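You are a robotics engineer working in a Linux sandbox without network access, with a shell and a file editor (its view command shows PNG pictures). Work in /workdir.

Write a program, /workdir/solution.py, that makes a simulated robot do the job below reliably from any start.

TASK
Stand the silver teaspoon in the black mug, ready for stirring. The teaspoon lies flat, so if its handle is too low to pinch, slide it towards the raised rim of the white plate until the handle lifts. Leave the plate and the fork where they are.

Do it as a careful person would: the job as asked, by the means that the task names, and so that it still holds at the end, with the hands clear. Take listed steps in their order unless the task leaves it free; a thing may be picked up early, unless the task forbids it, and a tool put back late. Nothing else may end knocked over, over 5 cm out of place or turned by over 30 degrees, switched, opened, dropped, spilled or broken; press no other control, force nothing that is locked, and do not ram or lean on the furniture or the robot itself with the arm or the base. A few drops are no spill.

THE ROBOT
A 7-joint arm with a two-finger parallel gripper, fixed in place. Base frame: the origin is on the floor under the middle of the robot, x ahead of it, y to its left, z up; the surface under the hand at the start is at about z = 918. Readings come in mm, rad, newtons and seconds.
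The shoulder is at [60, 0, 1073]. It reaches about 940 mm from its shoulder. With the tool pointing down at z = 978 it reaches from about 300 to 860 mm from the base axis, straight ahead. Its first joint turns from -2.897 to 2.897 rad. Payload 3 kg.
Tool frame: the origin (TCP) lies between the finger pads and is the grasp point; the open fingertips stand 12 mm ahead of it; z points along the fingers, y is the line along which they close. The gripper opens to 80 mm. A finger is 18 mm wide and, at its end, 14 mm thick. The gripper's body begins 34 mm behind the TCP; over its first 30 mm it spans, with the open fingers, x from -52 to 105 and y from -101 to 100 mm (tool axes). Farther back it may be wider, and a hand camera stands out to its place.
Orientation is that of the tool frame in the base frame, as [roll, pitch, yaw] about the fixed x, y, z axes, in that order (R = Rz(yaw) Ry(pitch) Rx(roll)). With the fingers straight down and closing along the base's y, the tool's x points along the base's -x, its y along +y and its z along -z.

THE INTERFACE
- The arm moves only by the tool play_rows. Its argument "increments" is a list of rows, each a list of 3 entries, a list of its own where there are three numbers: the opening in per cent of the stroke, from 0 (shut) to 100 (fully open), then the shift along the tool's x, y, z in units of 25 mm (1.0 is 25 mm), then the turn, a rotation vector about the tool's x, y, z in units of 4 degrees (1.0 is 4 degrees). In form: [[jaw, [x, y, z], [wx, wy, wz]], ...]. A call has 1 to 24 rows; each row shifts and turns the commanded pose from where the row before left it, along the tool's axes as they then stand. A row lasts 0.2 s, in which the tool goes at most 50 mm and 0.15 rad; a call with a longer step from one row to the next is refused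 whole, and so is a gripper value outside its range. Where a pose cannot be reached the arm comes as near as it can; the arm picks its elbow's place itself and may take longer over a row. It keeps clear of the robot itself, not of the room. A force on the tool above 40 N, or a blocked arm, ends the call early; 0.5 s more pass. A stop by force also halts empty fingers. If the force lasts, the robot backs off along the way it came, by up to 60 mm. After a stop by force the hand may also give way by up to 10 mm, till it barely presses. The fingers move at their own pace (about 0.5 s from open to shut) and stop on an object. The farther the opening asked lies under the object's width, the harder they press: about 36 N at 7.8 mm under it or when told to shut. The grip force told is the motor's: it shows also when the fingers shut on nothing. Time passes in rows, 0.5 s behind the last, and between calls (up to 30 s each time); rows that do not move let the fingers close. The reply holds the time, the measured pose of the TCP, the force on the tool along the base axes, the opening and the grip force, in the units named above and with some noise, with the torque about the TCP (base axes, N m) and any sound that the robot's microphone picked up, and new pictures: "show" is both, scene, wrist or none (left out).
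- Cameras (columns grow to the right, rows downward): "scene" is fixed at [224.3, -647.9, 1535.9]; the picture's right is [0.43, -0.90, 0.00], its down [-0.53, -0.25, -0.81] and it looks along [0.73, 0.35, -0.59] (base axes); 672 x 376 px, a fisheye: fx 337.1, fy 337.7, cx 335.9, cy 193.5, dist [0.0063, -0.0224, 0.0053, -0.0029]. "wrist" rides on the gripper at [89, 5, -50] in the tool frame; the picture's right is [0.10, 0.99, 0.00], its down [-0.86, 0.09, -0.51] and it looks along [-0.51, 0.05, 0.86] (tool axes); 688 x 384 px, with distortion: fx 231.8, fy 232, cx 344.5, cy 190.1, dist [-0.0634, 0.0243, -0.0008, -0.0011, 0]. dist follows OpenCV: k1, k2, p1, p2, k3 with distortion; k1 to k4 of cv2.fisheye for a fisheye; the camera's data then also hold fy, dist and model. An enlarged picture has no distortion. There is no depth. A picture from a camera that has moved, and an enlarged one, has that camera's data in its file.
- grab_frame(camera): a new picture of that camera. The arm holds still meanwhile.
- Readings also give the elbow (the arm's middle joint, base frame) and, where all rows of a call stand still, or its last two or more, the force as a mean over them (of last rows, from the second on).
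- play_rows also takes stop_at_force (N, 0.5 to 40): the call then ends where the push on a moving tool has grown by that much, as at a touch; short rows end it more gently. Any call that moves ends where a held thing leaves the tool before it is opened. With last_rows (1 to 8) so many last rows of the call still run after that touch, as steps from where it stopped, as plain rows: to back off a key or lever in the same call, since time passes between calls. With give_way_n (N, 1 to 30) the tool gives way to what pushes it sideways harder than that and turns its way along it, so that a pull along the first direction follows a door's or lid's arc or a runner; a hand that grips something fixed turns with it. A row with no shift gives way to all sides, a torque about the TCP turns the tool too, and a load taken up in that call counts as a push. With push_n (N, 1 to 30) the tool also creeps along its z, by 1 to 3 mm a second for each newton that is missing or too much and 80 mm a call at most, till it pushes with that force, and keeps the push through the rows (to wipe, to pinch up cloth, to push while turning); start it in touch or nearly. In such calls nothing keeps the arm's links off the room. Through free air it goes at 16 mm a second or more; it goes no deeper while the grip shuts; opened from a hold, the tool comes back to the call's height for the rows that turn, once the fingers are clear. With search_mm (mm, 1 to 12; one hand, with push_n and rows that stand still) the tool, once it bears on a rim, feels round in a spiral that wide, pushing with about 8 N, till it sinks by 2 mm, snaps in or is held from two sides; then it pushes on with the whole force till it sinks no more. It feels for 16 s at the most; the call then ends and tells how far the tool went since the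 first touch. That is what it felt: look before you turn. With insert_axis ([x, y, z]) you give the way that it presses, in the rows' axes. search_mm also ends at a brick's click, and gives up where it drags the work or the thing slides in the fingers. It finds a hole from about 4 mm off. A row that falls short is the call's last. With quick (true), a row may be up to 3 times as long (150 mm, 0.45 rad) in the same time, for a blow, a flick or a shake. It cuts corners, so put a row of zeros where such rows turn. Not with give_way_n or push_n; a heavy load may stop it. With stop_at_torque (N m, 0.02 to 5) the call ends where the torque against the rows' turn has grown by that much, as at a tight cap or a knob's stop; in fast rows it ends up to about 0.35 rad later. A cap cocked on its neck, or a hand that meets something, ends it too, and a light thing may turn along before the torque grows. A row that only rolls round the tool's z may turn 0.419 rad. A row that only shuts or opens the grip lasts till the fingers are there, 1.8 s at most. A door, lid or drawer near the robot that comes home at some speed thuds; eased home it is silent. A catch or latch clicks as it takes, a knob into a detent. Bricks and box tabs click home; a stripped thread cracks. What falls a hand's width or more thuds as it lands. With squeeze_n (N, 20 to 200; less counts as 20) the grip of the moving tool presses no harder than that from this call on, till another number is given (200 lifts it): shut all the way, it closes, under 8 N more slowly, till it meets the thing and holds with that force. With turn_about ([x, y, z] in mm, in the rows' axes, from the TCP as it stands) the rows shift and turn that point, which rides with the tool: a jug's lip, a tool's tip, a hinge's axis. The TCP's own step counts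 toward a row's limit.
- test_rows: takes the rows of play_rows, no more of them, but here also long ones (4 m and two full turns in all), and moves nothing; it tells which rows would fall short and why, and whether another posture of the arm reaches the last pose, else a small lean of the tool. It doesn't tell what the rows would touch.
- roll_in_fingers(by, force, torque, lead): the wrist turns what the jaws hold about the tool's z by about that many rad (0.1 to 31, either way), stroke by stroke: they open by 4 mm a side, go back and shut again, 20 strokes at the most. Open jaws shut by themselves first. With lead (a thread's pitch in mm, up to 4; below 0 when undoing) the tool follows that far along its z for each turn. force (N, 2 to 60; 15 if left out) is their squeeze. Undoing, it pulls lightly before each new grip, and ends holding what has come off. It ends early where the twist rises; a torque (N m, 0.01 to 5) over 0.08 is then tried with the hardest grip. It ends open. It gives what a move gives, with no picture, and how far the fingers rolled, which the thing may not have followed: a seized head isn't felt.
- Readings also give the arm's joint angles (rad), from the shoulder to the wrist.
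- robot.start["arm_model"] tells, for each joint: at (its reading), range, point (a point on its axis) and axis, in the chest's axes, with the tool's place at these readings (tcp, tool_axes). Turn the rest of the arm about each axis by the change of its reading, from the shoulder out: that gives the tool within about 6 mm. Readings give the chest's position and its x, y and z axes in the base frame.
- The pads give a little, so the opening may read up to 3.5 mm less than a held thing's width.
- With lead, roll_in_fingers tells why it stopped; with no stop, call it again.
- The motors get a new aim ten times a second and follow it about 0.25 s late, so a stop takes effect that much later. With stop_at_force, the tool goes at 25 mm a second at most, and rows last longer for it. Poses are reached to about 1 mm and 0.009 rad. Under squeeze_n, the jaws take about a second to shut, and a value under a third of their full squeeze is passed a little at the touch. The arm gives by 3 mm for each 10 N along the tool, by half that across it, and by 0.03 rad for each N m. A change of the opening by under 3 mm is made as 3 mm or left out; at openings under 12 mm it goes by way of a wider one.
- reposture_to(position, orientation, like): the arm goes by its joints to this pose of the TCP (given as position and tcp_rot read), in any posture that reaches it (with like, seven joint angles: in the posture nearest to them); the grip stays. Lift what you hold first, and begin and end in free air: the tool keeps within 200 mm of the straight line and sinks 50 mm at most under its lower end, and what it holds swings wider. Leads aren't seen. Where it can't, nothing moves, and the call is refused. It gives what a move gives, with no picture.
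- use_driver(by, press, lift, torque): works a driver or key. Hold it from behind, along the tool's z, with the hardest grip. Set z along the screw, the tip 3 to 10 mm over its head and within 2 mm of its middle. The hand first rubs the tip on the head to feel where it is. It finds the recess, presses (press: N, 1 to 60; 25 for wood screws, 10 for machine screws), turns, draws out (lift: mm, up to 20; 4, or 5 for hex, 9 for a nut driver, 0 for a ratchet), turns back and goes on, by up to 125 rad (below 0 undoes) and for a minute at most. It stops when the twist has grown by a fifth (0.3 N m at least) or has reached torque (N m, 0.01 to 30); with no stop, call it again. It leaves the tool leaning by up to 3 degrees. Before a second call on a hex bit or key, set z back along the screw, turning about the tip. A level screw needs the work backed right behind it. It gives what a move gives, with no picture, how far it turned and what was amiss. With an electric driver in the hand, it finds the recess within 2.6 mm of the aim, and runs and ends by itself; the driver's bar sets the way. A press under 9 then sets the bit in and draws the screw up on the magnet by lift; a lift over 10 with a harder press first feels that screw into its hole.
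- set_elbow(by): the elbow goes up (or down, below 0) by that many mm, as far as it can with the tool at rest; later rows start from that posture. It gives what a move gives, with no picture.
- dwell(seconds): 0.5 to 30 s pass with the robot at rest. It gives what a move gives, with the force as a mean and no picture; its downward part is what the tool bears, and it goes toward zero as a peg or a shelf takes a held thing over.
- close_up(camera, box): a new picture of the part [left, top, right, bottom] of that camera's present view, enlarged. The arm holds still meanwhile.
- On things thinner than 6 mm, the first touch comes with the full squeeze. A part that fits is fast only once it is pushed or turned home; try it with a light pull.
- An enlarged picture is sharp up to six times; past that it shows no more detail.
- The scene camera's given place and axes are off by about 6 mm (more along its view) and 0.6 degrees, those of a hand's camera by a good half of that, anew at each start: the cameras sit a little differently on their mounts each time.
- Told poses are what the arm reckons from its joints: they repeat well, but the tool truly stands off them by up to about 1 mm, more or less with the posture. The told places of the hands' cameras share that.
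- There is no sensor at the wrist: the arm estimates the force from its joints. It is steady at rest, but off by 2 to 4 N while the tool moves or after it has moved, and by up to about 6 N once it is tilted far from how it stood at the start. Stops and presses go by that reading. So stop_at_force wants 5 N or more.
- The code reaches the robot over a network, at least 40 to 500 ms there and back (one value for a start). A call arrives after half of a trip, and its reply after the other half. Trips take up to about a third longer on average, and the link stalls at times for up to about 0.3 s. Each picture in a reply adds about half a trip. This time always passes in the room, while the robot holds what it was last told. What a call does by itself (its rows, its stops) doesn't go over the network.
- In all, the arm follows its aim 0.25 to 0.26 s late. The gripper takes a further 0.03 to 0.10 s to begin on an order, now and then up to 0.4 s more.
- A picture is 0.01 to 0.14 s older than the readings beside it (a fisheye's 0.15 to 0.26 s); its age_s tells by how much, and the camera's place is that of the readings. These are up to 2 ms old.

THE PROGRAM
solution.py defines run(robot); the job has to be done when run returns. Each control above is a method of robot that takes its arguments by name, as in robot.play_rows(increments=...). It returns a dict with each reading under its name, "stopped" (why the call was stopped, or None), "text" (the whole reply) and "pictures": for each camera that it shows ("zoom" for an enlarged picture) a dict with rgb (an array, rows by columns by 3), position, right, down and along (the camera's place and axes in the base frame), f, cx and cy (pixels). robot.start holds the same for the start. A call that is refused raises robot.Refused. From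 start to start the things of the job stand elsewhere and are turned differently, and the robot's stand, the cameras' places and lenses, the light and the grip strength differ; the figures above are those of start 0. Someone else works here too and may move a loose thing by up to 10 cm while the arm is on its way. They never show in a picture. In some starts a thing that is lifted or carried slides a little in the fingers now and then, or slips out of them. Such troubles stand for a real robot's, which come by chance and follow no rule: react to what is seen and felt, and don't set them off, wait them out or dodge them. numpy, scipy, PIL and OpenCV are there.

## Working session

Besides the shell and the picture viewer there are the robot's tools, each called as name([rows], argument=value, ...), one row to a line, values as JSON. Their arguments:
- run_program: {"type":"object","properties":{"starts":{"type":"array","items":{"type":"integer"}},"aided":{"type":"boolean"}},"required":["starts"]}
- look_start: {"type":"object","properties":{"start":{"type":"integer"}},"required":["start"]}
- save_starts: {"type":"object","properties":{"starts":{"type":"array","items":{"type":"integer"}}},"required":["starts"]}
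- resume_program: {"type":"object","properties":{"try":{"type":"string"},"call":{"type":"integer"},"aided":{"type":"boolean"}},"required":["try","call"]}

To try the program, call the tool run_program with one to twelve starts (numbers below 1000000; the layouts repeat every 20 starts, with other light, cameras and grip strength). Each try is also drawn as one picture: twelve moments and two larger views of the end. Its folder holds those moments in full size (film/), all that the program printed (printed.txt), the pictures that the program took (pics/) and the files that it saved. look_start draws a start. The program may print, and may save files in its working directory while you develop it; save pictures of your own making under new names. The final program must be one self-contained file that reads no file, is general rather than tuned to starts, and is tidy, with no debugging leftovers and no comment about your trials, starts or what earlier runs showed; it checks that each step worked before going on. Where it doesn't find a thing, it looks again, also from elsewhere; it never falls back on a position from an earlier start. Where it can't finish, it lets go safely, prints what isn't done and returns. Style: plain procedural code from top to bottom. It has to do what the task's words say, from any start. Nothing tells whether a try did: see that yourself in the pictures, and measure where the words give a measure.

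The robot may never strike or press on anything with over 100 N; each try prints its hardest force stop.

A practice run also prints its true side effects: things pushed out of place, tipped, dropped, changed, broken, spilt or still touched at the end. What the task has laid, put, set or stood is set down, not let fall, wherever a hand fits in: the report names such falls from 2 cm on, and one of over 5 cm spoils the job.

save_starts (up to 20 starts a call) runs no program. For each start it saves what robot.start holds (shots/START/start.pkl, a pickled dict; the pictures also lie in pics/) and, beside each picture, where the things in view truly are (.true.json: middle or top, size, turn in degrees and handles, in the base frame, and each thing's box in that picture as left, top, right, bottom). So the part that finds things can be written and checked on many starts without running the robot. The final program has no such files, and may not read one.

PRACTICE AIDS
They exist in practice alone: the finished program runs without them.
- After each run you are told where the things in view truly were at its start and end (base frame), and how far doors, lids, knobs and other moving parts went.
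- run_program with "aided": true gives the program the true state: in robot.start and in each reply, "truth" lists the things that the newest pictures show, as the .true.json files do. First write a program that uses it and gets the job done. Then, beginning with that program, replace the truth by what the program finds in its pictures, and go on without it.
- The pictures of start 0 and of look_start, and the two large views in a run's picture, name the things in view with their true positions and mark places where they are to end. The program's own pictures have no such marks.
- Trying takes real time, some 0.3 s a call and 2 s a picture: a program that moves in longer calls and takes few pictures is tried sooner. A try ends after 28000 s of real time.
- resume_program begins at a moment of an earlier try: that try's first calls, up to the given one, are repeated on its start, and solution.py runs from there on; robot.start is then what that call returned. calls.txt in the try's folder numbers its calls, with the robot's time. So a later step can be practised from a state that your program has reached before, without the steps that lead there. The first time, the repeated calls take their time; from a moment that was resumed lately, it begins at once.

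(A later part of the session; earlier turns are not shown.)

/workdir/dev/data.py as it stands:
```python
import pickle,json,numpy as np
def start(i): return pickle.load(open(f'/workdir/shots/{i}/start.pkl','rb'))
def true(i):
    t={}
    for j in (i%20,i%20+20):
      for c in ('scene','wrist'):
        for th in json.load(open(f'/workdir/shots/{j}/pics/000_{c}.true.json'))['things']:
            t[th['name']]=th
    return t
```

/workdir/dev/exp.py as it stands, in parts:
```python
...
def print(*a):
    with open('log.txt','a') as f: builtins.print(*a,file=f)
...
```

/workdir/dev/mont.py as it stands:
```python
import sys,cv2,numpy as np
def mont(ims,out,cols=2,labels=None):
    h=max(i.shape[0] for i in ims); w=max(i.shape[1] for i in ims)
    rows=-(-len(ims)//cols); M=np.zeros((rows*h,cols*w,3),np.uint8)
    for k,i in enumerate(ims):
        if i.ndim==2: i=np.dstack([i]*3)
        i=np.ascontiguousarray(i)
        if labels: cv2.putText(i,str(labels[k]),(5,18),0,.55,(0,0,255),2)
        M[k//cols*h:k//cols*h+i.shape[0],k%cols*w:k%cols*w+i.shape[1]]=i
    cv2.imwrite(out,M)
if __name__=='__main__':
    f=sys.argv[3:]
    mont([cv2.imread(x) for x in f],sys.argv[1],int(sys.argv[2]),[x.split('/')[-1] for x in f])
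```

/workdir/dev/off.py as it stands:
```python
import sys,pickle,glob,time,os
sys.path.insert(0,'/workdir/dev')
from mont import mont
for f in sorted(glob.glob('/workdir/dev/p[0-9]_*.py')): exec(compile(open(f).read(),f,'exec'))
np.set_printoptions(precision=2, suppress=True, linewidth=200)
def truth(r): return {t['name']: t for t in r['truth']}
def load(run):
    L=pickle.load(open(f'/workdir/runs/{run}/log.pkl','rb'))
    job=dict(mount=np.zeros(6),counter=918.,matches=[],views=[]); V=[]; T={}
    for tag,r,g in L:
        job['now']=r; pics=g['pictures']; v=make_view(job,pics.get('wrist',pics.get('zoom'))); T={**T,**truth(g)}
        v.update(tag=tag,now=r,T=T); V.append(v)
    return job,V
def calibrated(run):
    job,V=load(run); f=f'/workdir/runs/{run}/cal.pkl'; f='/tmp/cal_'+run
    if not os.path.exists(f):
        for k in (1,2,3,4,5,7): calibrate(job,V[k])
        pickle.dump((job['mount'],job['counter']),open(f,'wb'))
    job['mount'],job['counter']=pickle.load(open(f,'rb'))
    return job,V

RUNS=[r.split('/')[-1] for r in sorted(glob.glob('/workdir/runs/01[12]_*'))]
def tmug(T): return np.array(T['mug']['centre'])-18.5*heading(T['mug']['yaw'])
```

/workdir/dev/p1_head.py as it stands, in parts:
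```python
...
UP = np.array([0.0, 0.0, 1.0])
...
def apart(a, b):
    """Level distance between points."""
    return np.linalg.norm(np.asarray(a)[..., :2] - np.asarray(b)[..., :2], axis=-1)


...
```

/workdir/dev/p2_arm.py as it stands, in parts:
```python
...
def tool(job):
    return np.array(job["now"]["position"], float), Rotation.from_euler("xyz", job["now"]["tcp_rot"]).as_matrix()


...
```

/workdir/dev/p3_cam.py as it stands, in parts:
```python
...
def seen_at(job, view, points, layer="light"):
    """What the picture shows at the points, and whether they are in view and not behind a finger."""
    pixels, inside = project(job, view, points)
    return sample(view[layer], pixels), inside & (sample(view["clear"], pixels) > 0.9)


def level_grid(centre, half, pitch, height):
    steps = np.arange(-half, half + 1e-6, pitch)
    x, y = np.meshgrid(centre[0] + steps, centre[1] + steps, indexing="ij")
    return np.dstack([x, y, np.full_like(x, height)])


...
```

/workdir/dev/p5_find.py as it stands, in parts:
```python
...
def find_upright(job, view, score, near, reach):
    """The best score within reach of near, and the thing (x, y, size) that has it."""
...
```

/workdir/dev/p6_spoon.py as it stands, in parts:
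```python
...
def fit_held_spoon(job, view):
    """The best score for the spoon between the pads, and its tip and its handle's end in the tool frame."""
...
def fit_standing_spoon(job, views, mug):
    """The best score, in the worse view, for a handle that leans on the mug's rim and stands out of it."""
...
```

View /workdir/pics/fk.png

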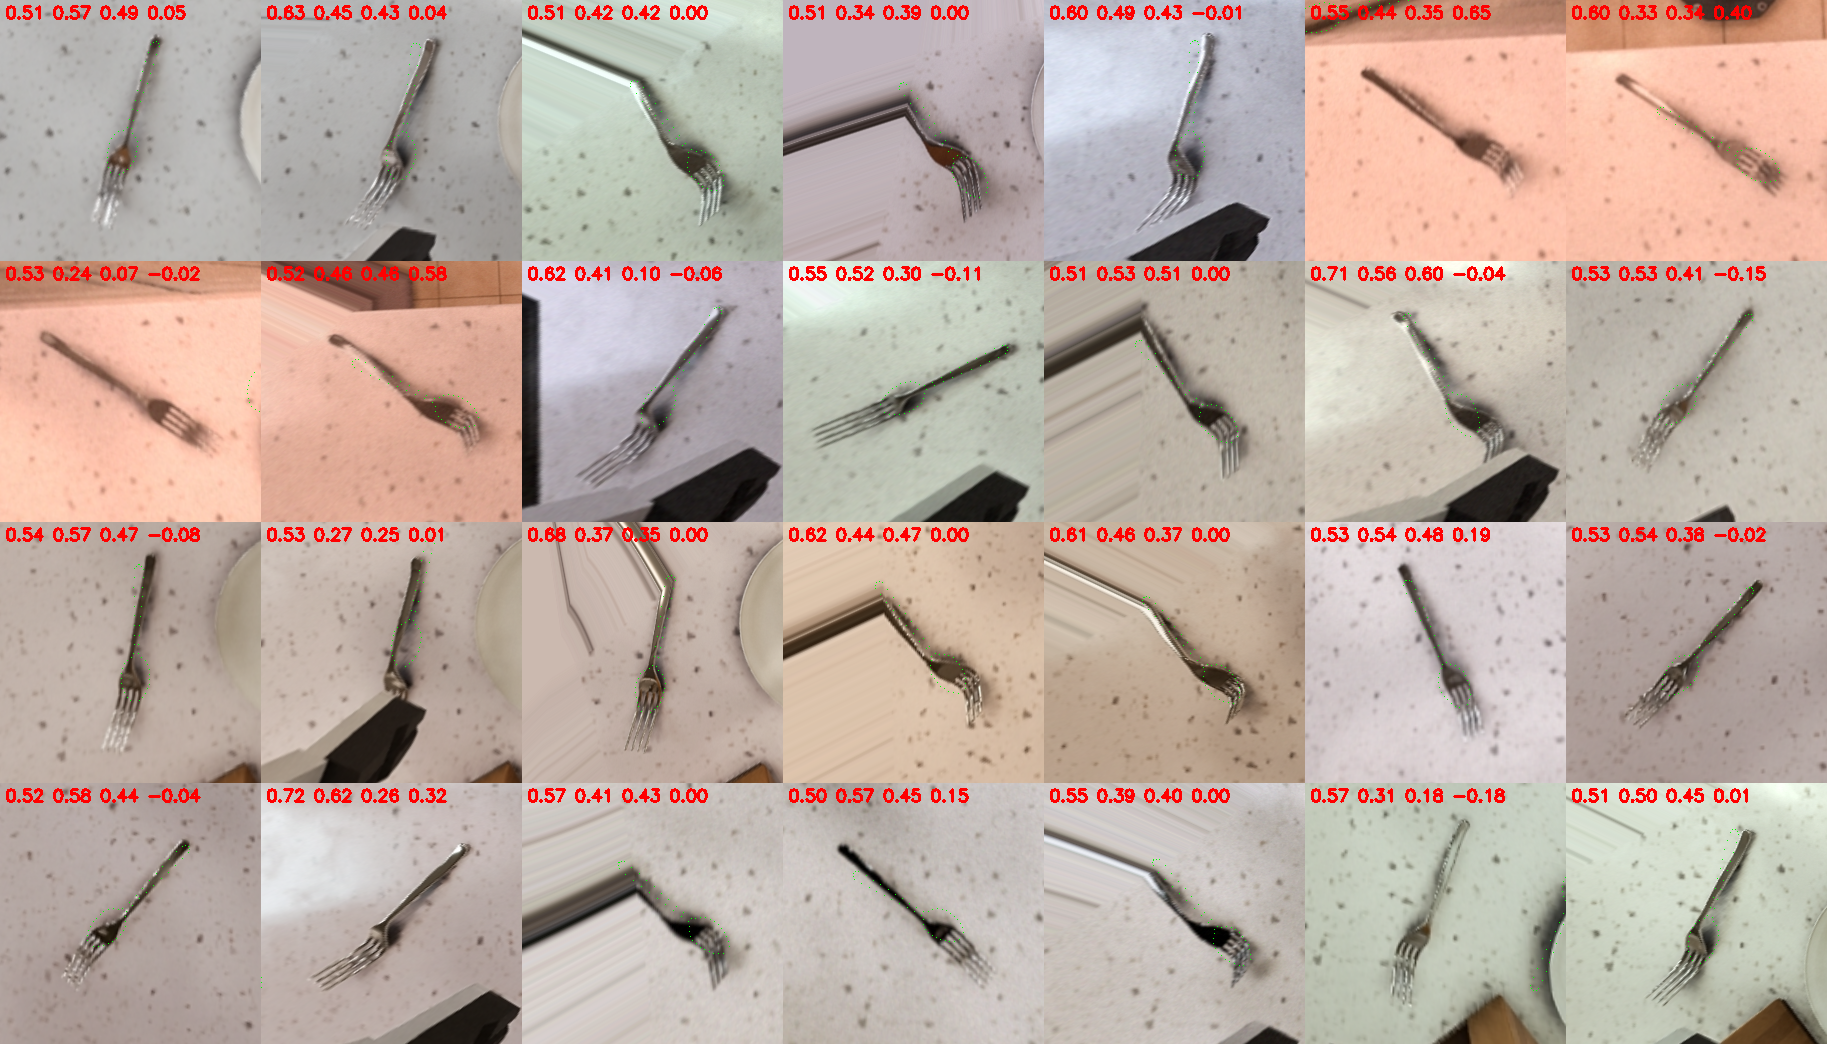

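```bash
cd /workdir; cat > dev/t.py <<'E'
from off import *
for run in RUNS[int(sys.argv[1])::2]:
    job,V=calibrated(run); T=V[5]['T']; z=T['side plate']['foot_top_z'][0]; m=tmug(T)
    out=[]
    for v in V:
        if v['tag'] in('high','facing','short','over'):
            job['now']=v['now']; p,R=tool(job); t0=time.time()
            s,ends,g=fit_held_spoon(job,v); e=ends.mean(0)-R.T@(v['T']['teaspoon']['centre']-p)
            out.append(f"{v['tag'][:2]} {s:.2f} {e[0]:3.0f}{e[2]:3.0f} s{g[0]:.0f} r{g[2]:.0f} t{g[4]:.0f}|")
    print(run[-7:],'H',*out,round(time.time()-t0,1))
    out=[]
    for v in V:
        if v['tag'] in('mug','facing','short','over','half','down','end'):
            s,x=find_upright(job,v,mug_score,m,130)
            out.append(f"{v['tag'][:2]} {s:.2f} {apart(x,m):3.0f} {x[2]:.2f}|")
    print(run[-7:],'M',*out)
    s,x=find_upright(job,V[4],mug_score,m,130)
    vs=[v for v in V if v['tag']=='end']
    neg=[v for v in V[:4] if seen_at(job,v,m[None]+UP*50)[1][0]]
    if neg: print(run[-7:],'N',*fit_standing_spoon(job,[V[4],neg[0]],x))
    if vs: print(run[-7:],'S',*fit_standing_spoon(job,vs,x))
E
(OMP_NUM_THREADS=1 python dev/t.py 0 > /tmp/a & OMP_NUM_THREADS=1 python dev/t.py 1 > /tmp/b; wait); cat /tmp/a /tmp/b | sort -k2,2 -s; cat > dev/t2.py <<'E'
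from off import *
import data
mont([data.start(i)['pictures']['scene']['rgb'][...,::-1].copy() for i in range(0,24)],'pics/sc.png',4,range(24))
E
python dev/t2.py
```

```text
_start0 H hi 0.65  -1  2 s-52 r90 t46| fa 0.53   3  5 s-58 r-88 t41| ov 0.40  -1  2 s-53 r90 t48| 0.2
start19 H hi 0.73  -2  3 s-52 r90 t47| fa 0.53  -1  2 s-52 r90 t47| ov 0.50  -1  3 s-53 r90 t47| 0.2
start17 H hi 0.68  -1  1 s-52 r91 t46| fa 0.67  -1  1 s-52 r93 t46| ov 0.53  -2  2 s-51 r93 t47| 0.2
_start7 H hi 0.64  -1  1 s-52 r93 t45| fa 0.53  -1  1 s-53 r92 t45| ov 0.34   2  4 s-57 r-91 t39| 0.2
_start9 H hi 0.48  19-20 s-44 r-97 t52| 0.2
start21 H hi 0.65  -0  1 s-52 r89 t46| fa 0.47  -1  1 s-51 r85 t45| sh 0.68   3  5 s-57 r-88 t39| ov 0.77  -0  1 s-51 r89 t46| 0.2
start23 H hi 0.63  -1  1 s-50 r90 t50| fa 0.49   1  1 s-46 r89 t55| sh 0.49   5  5 s-49 r-90 t48| ov 0.52   6  7 s-51 r-96 t49| 0.2
start25 H hi 0.48  32-48 s-45 r-96 t55| 0.2
start30 H hi 0.75  -1  3 s-53 r92 t47| fa 0.56   3  3 s-56 r-88 t38| sh 0.55  -2 -2 s-49 r-88 t36| ov 0.54   3  5 s-57 r-91 t39| 0.2
_start0 M mu 0.63   1 1.00| fa 0.66   4 1.02| ov 0.17  52 1.01| ha 0.27  45 0.98| do 0.44   2 1.02| en 0.59   1 1.00| en 0.60   2 1.01|
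start17 M mu 0.63   1 0.98| fa 0.08 132 0.95| ov 0.16  51 1.04| ha 0.31  55 1.03| do 0.44   1 1.03| en 0.59   1 0.99| en 0.62   1 0.99|
_start7 M mu 0.62   2 1.01| fa 0.59   1 1.01| ov 0.11  55 1.00| ha 0.21  72 1.00| do 0.41   5 1.01| en 0.59   0 0.99| en 0.60   1 1.00|
_start9 M mu 0.63   1 0.98|
start21 M mu 0.68   0 0.98| fa 0.69   5 1.01| sh 0.33  69 1.00| ov 0.38 130 0.98| ha 0.26  66 1.04| do 0.43   4 1.01| en 0.62   1 0.98| en 0.64   1 0.98|
start23 M mu 0.64   2 0.98| fa 0.37   2 1.00| sh 0.39   2 1.00| ov 0.10 142 1.00| ha 0.32  40 0.99| do 0.50   2 0.99| en 0.57   2 0.98| en 0.59   2 0.98|
start25 M mu 0.68   1 0.98|
_start0 N 0.39247168368030927 [212.08  34.9   -7.67 -16.14  39.59 -27.6 ]
start17 N 0.4127845126244283 [196.36  31.88  -7.62   7.71  35.15 -16.63]
_start7 N 0.19509893912580187 [250.1   40.57  -9.24 232.77   9.51  36.  ]
_start9 N 0.24563894577694384 [161.93  38.28  -0.04   0.65  21.82 -18.02]
start21 N 0.3063892047449113 [164.46  28.5   -9.16   7.44  38.36  35.37]
start23 N 0.35510789851499097 [269.87  31.13  -7.36   7.67  37.84  -0.32]
start25 N 0.2732309157940449 [273.92  37.85  -6.37 112.79  27.76 -29.24]
_start0 S 0.4281539162420695 [ 41.68  25.55  -0.57 217.71  39.66 -25.86]
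start17 S 0.5601698093132472 [ 58.69  34.06  -2.77 -11.3   16.84  -5.44]
_start7 S 0.49783662697241765 [ 20.13  32.74  -6.2  175.12  30.91   6.59]
start21 S 0.5127091970844487 [ 19.26  34.57  -2.92 140.32  32.42  14.96]
start23 S 0.37633996817027504 [27.11 34.43 -2.57 13.7  23.72 -9.78]Traceback (most recent call last):
  File "/workdir/dev/t.py", line 15, in <module>
    out.append(f"{v['tag'][:2]} {s:.2f} {apart(x,m):3.0f} {x[2]:.2f}|")
                                         ~~~~~^^^^^
  File "/workdir/dev/p1_head.py", line 40, in apart
    return np.linalg.norm(np.asarray(a)[..., :2] - np.asarray(b)[..., :2], axis=-1)
                          ~~~~~~~~~~~~~^^^^^^^^^
IndexError: too many indices for array: array is 0-dimensional, but 1 were indexed
Traceback (most recent call last):
  File "/workdir/dev/t.py", line 15, in <module>
    out.append(f"{v['tag'][:2]} {s:.2f} {apart(x,m):3.0f} {x[2]:.2f}|")
                                         ~~~~~^^^^^
  File "/workdir/dev/p1_head.py", line 40, in apart
    return np.linalg.norm(np.asarray(a)[..., :2] - np.asarray(b)[..., :2], axis=-1)
                          ~~~~~~~~~~~~~^^^^^^^^^
IndexError: too many indices for array: array is 0-dimensional, but 1 were indexed
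```

View /workdir/pics/sc.png

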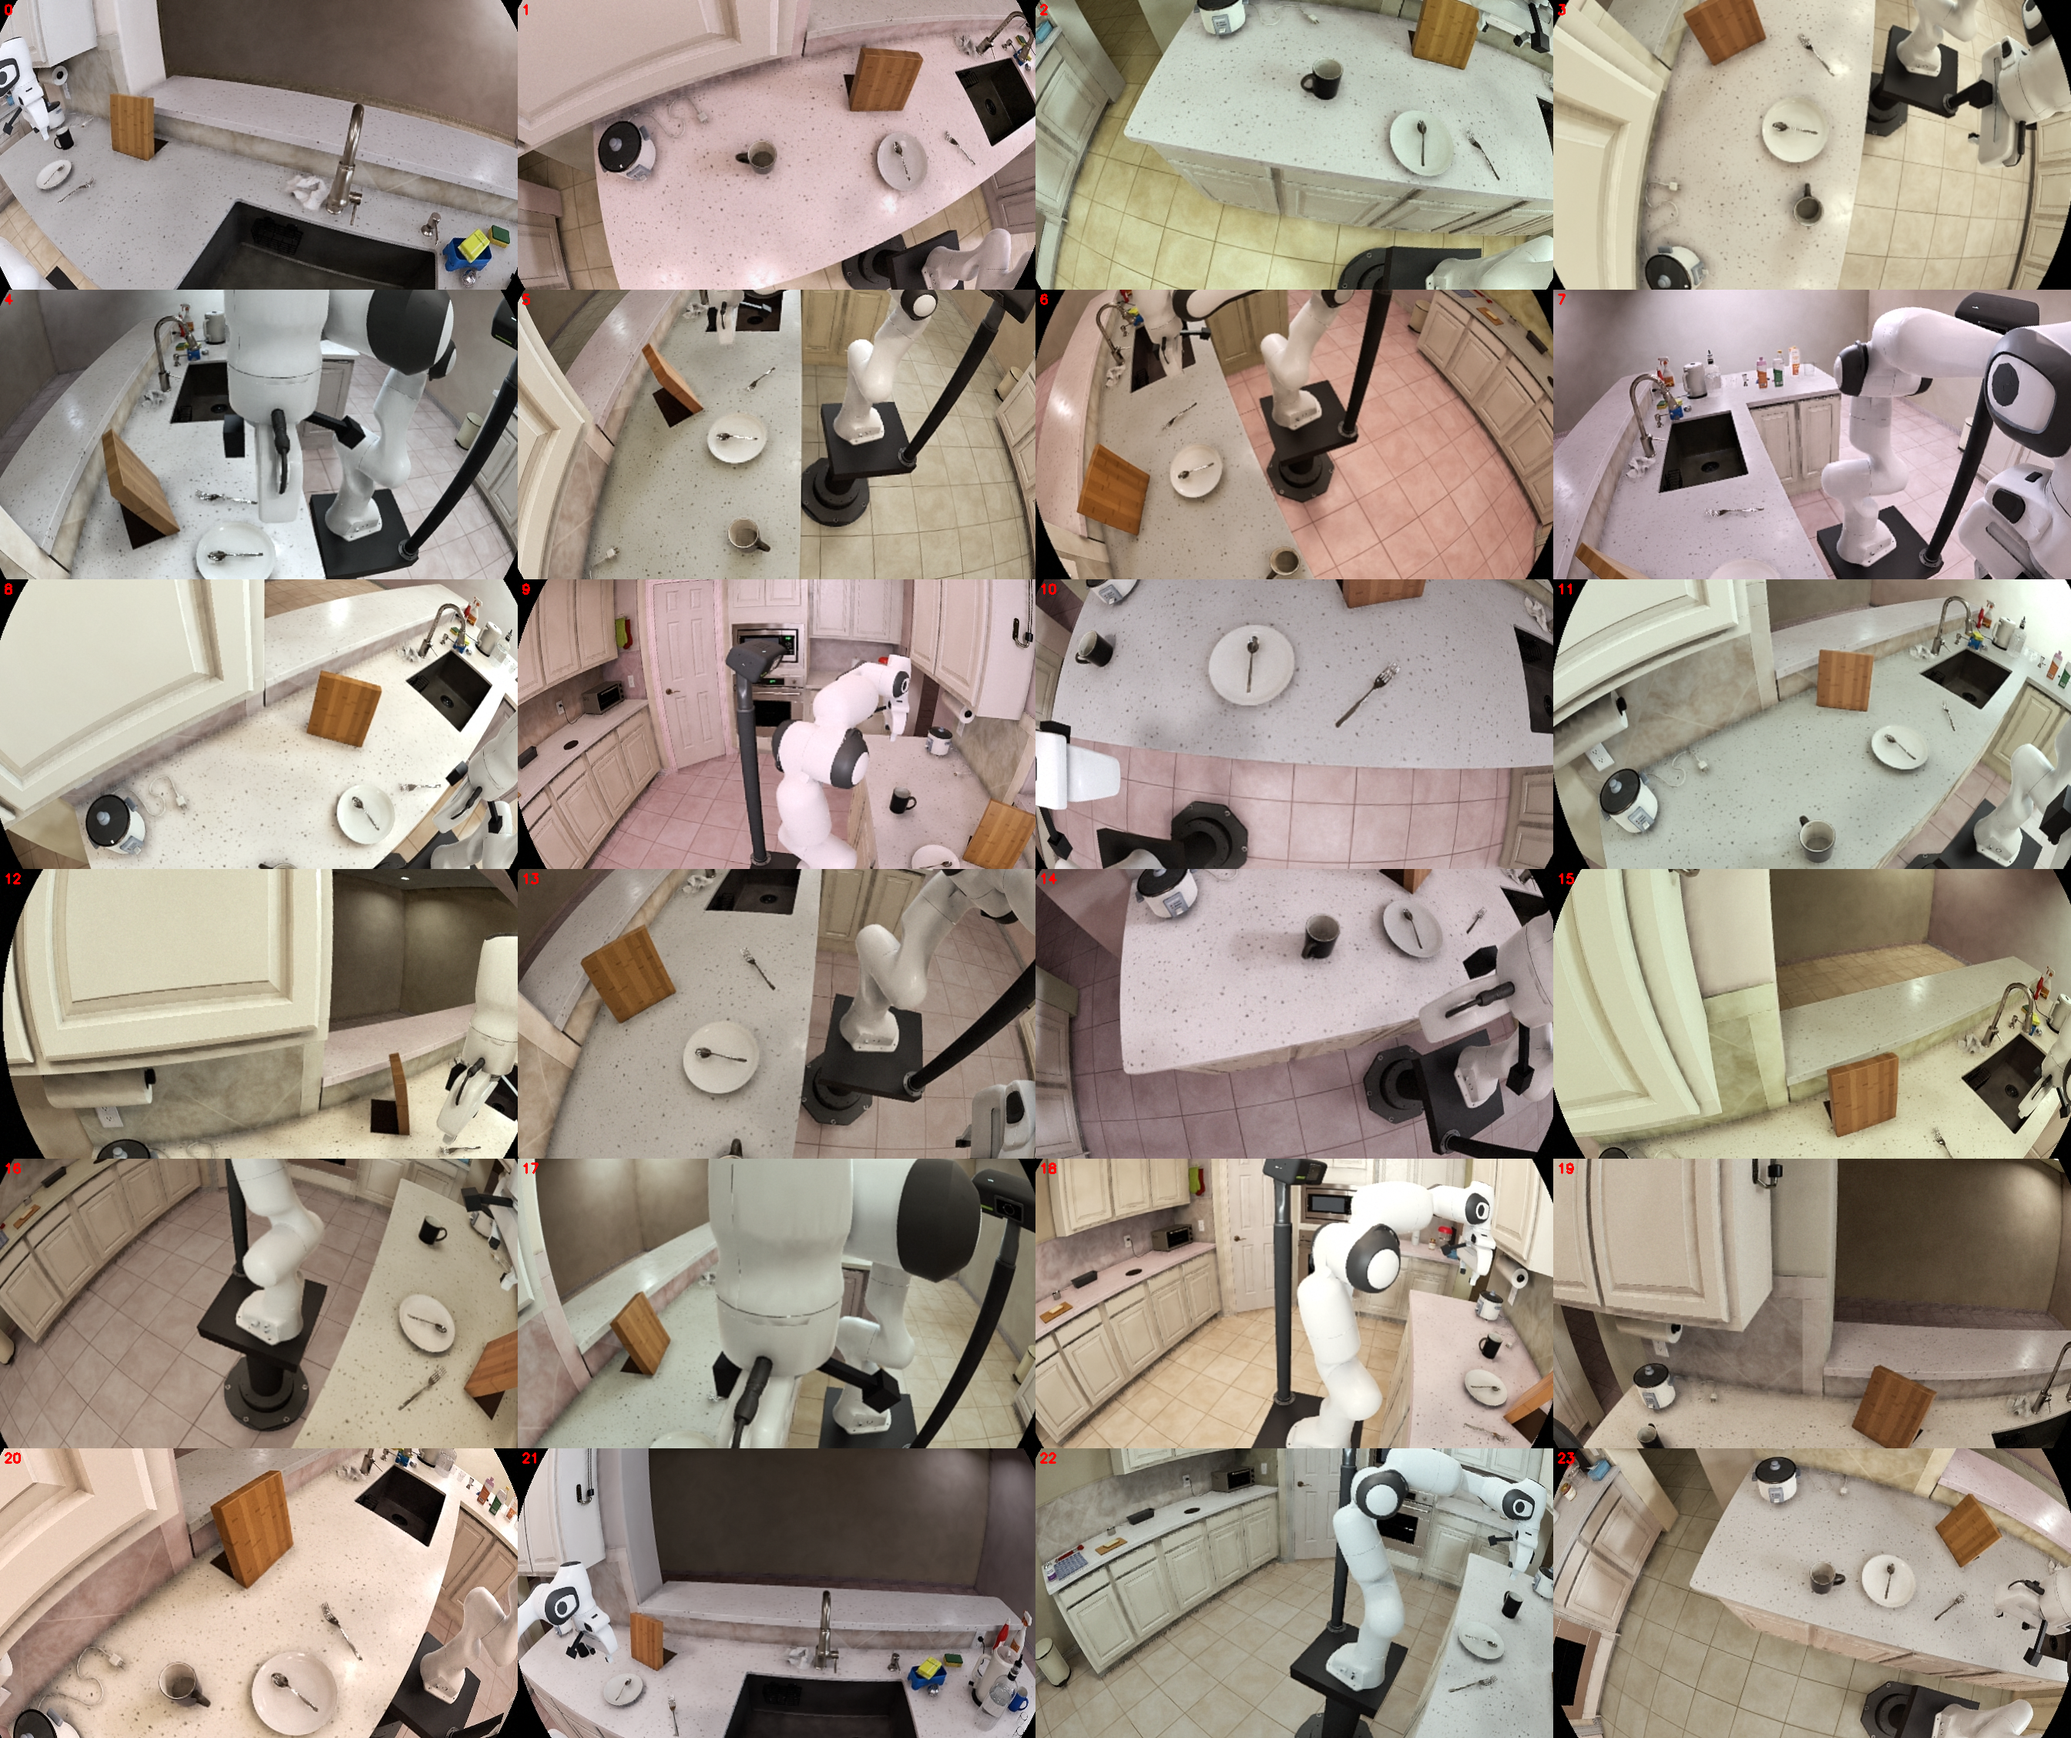

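```bash
cd /workdir; cat > dev/t2.py <<'E'
from off import *
import data
ims=[]
for i in (1,21,0,20):
    im=cv2.resize(data.start(i)['pictures']['scene']['rgb'][:250,:420,::-1],None,fx=2,fy=2)
    for x in range(0,420,50): cv2.putText(im,str(x),(2*x,495),0,.4,(255,0,0),1); cv2.line(im,(2*x,470),(2*x,500),(255,0,0))
    ims.append(im)
mont(ims,'pics/sc.png',2)
E
python dev/t2.py
```

```text
(no output)
```

View /workdir/pics/sc.png

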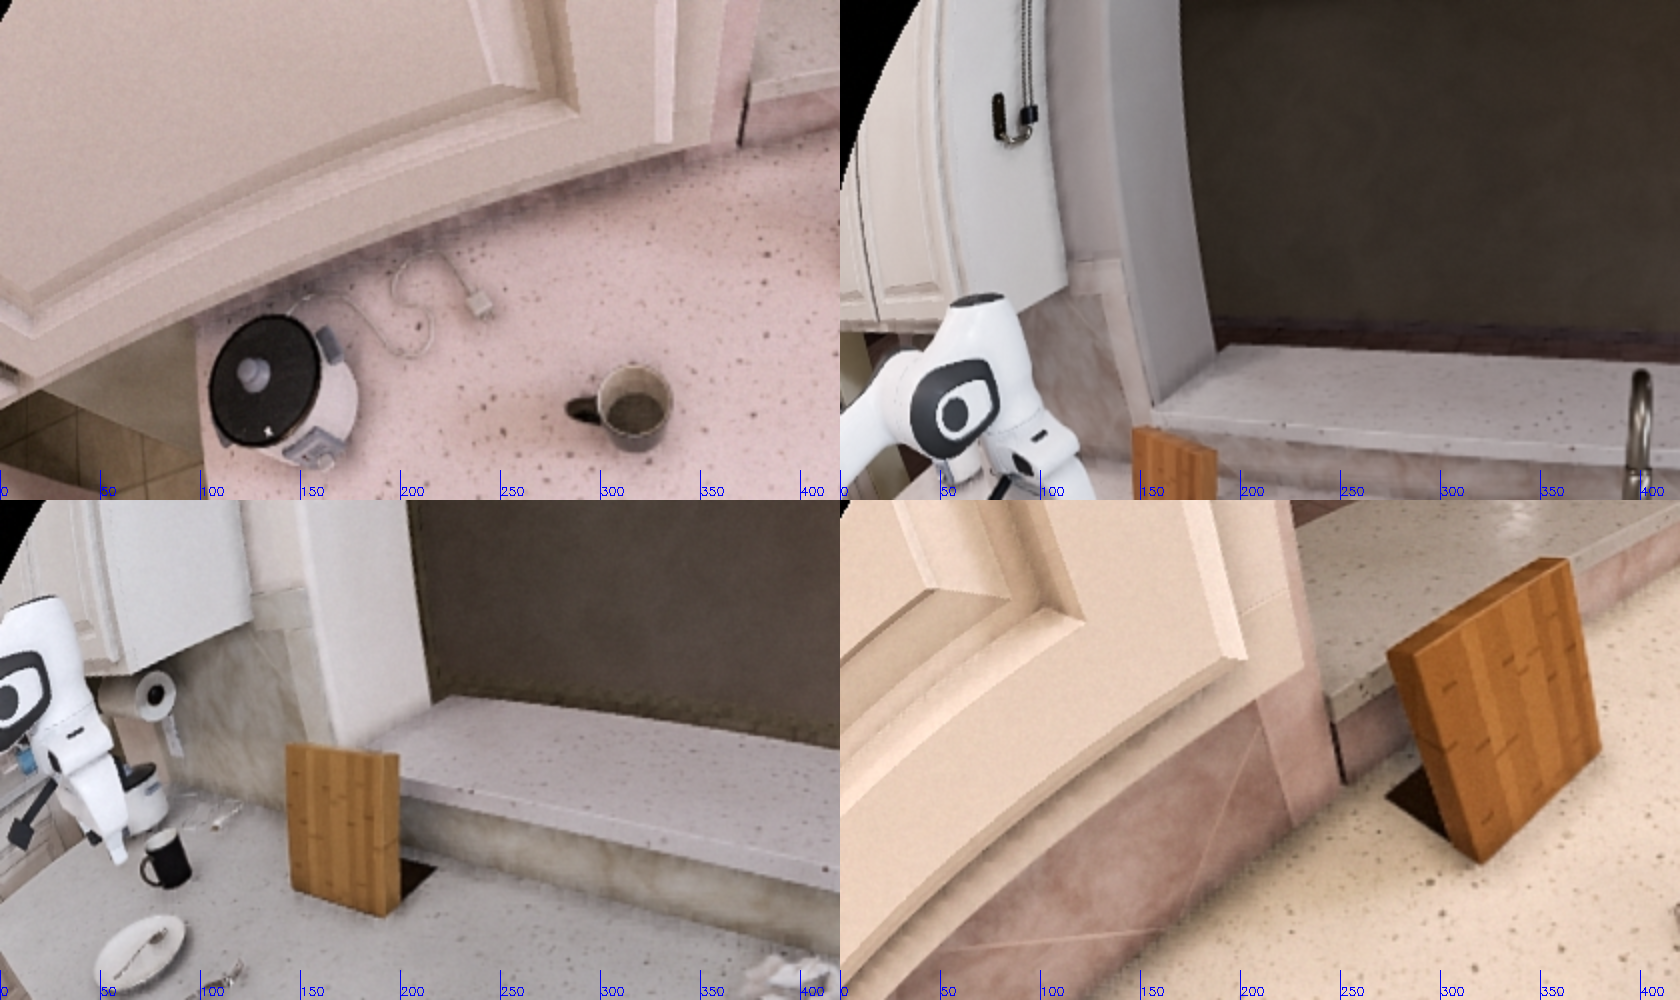

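```bash
cd /workdir; cat > dev/t2.py <<'E'
from off import *
import data
def ray(i,u,v):
    p=data.start(i)['pictures']['scene']; K=np.array([[p['f'],0,p['cx']],[0,p['fy'],p['cy']],[0,0,1.]])
    x,y=cv2.fisheye.undistortPoints(np.array([[[u,v]]],float),K,np.array(p['dist'],float))[0,0]
    d=x*np.array(p['right'])+y*np.array(p['down'])+p['along']; return np.array(p['position']),d/np.linalg.norm(d)
a,d=ray(0,65,87); b,e=ray(20,232,84)
t=np.linalg.lstsq(np.c_[d,-e],b-a,rcond=None)[0]; print(a+d*t[0],b+e*t[1])
ims=[]
for run in RUNS:
    job,V=calibrated(run); G=level_grid((600,150),750,3,job['counter'])[100:380]
    acc=0;w=0
    for v in V[:6]:
        c,s=seen_at(job,v,G,'rgb'); acc=acc+c*s[...,None].astype(float); w=w+s[...,None]
    im=(acc/np.maximum(w,1)).astype(np.uint8)[...,::-1].copy(); m=tmug(V[5]['T'])
    px=lambda p:(int((p[1]+600)/3),int((p[0]-150)/3))
    cv2.circle(im,px(m),13,(0,255,0),1)
    if run=='011_start0': cv2.circle(im,px(a+d*t[0]),4,(0,0,255),-1)
    ims.append(im)
mont(ims,'pics/top.png',4,RUNS)
E
python dev/t2.py
```

```text
[ 620.8   534.42 1344.3 ] [ 627.99  533.56 1353.81]
```

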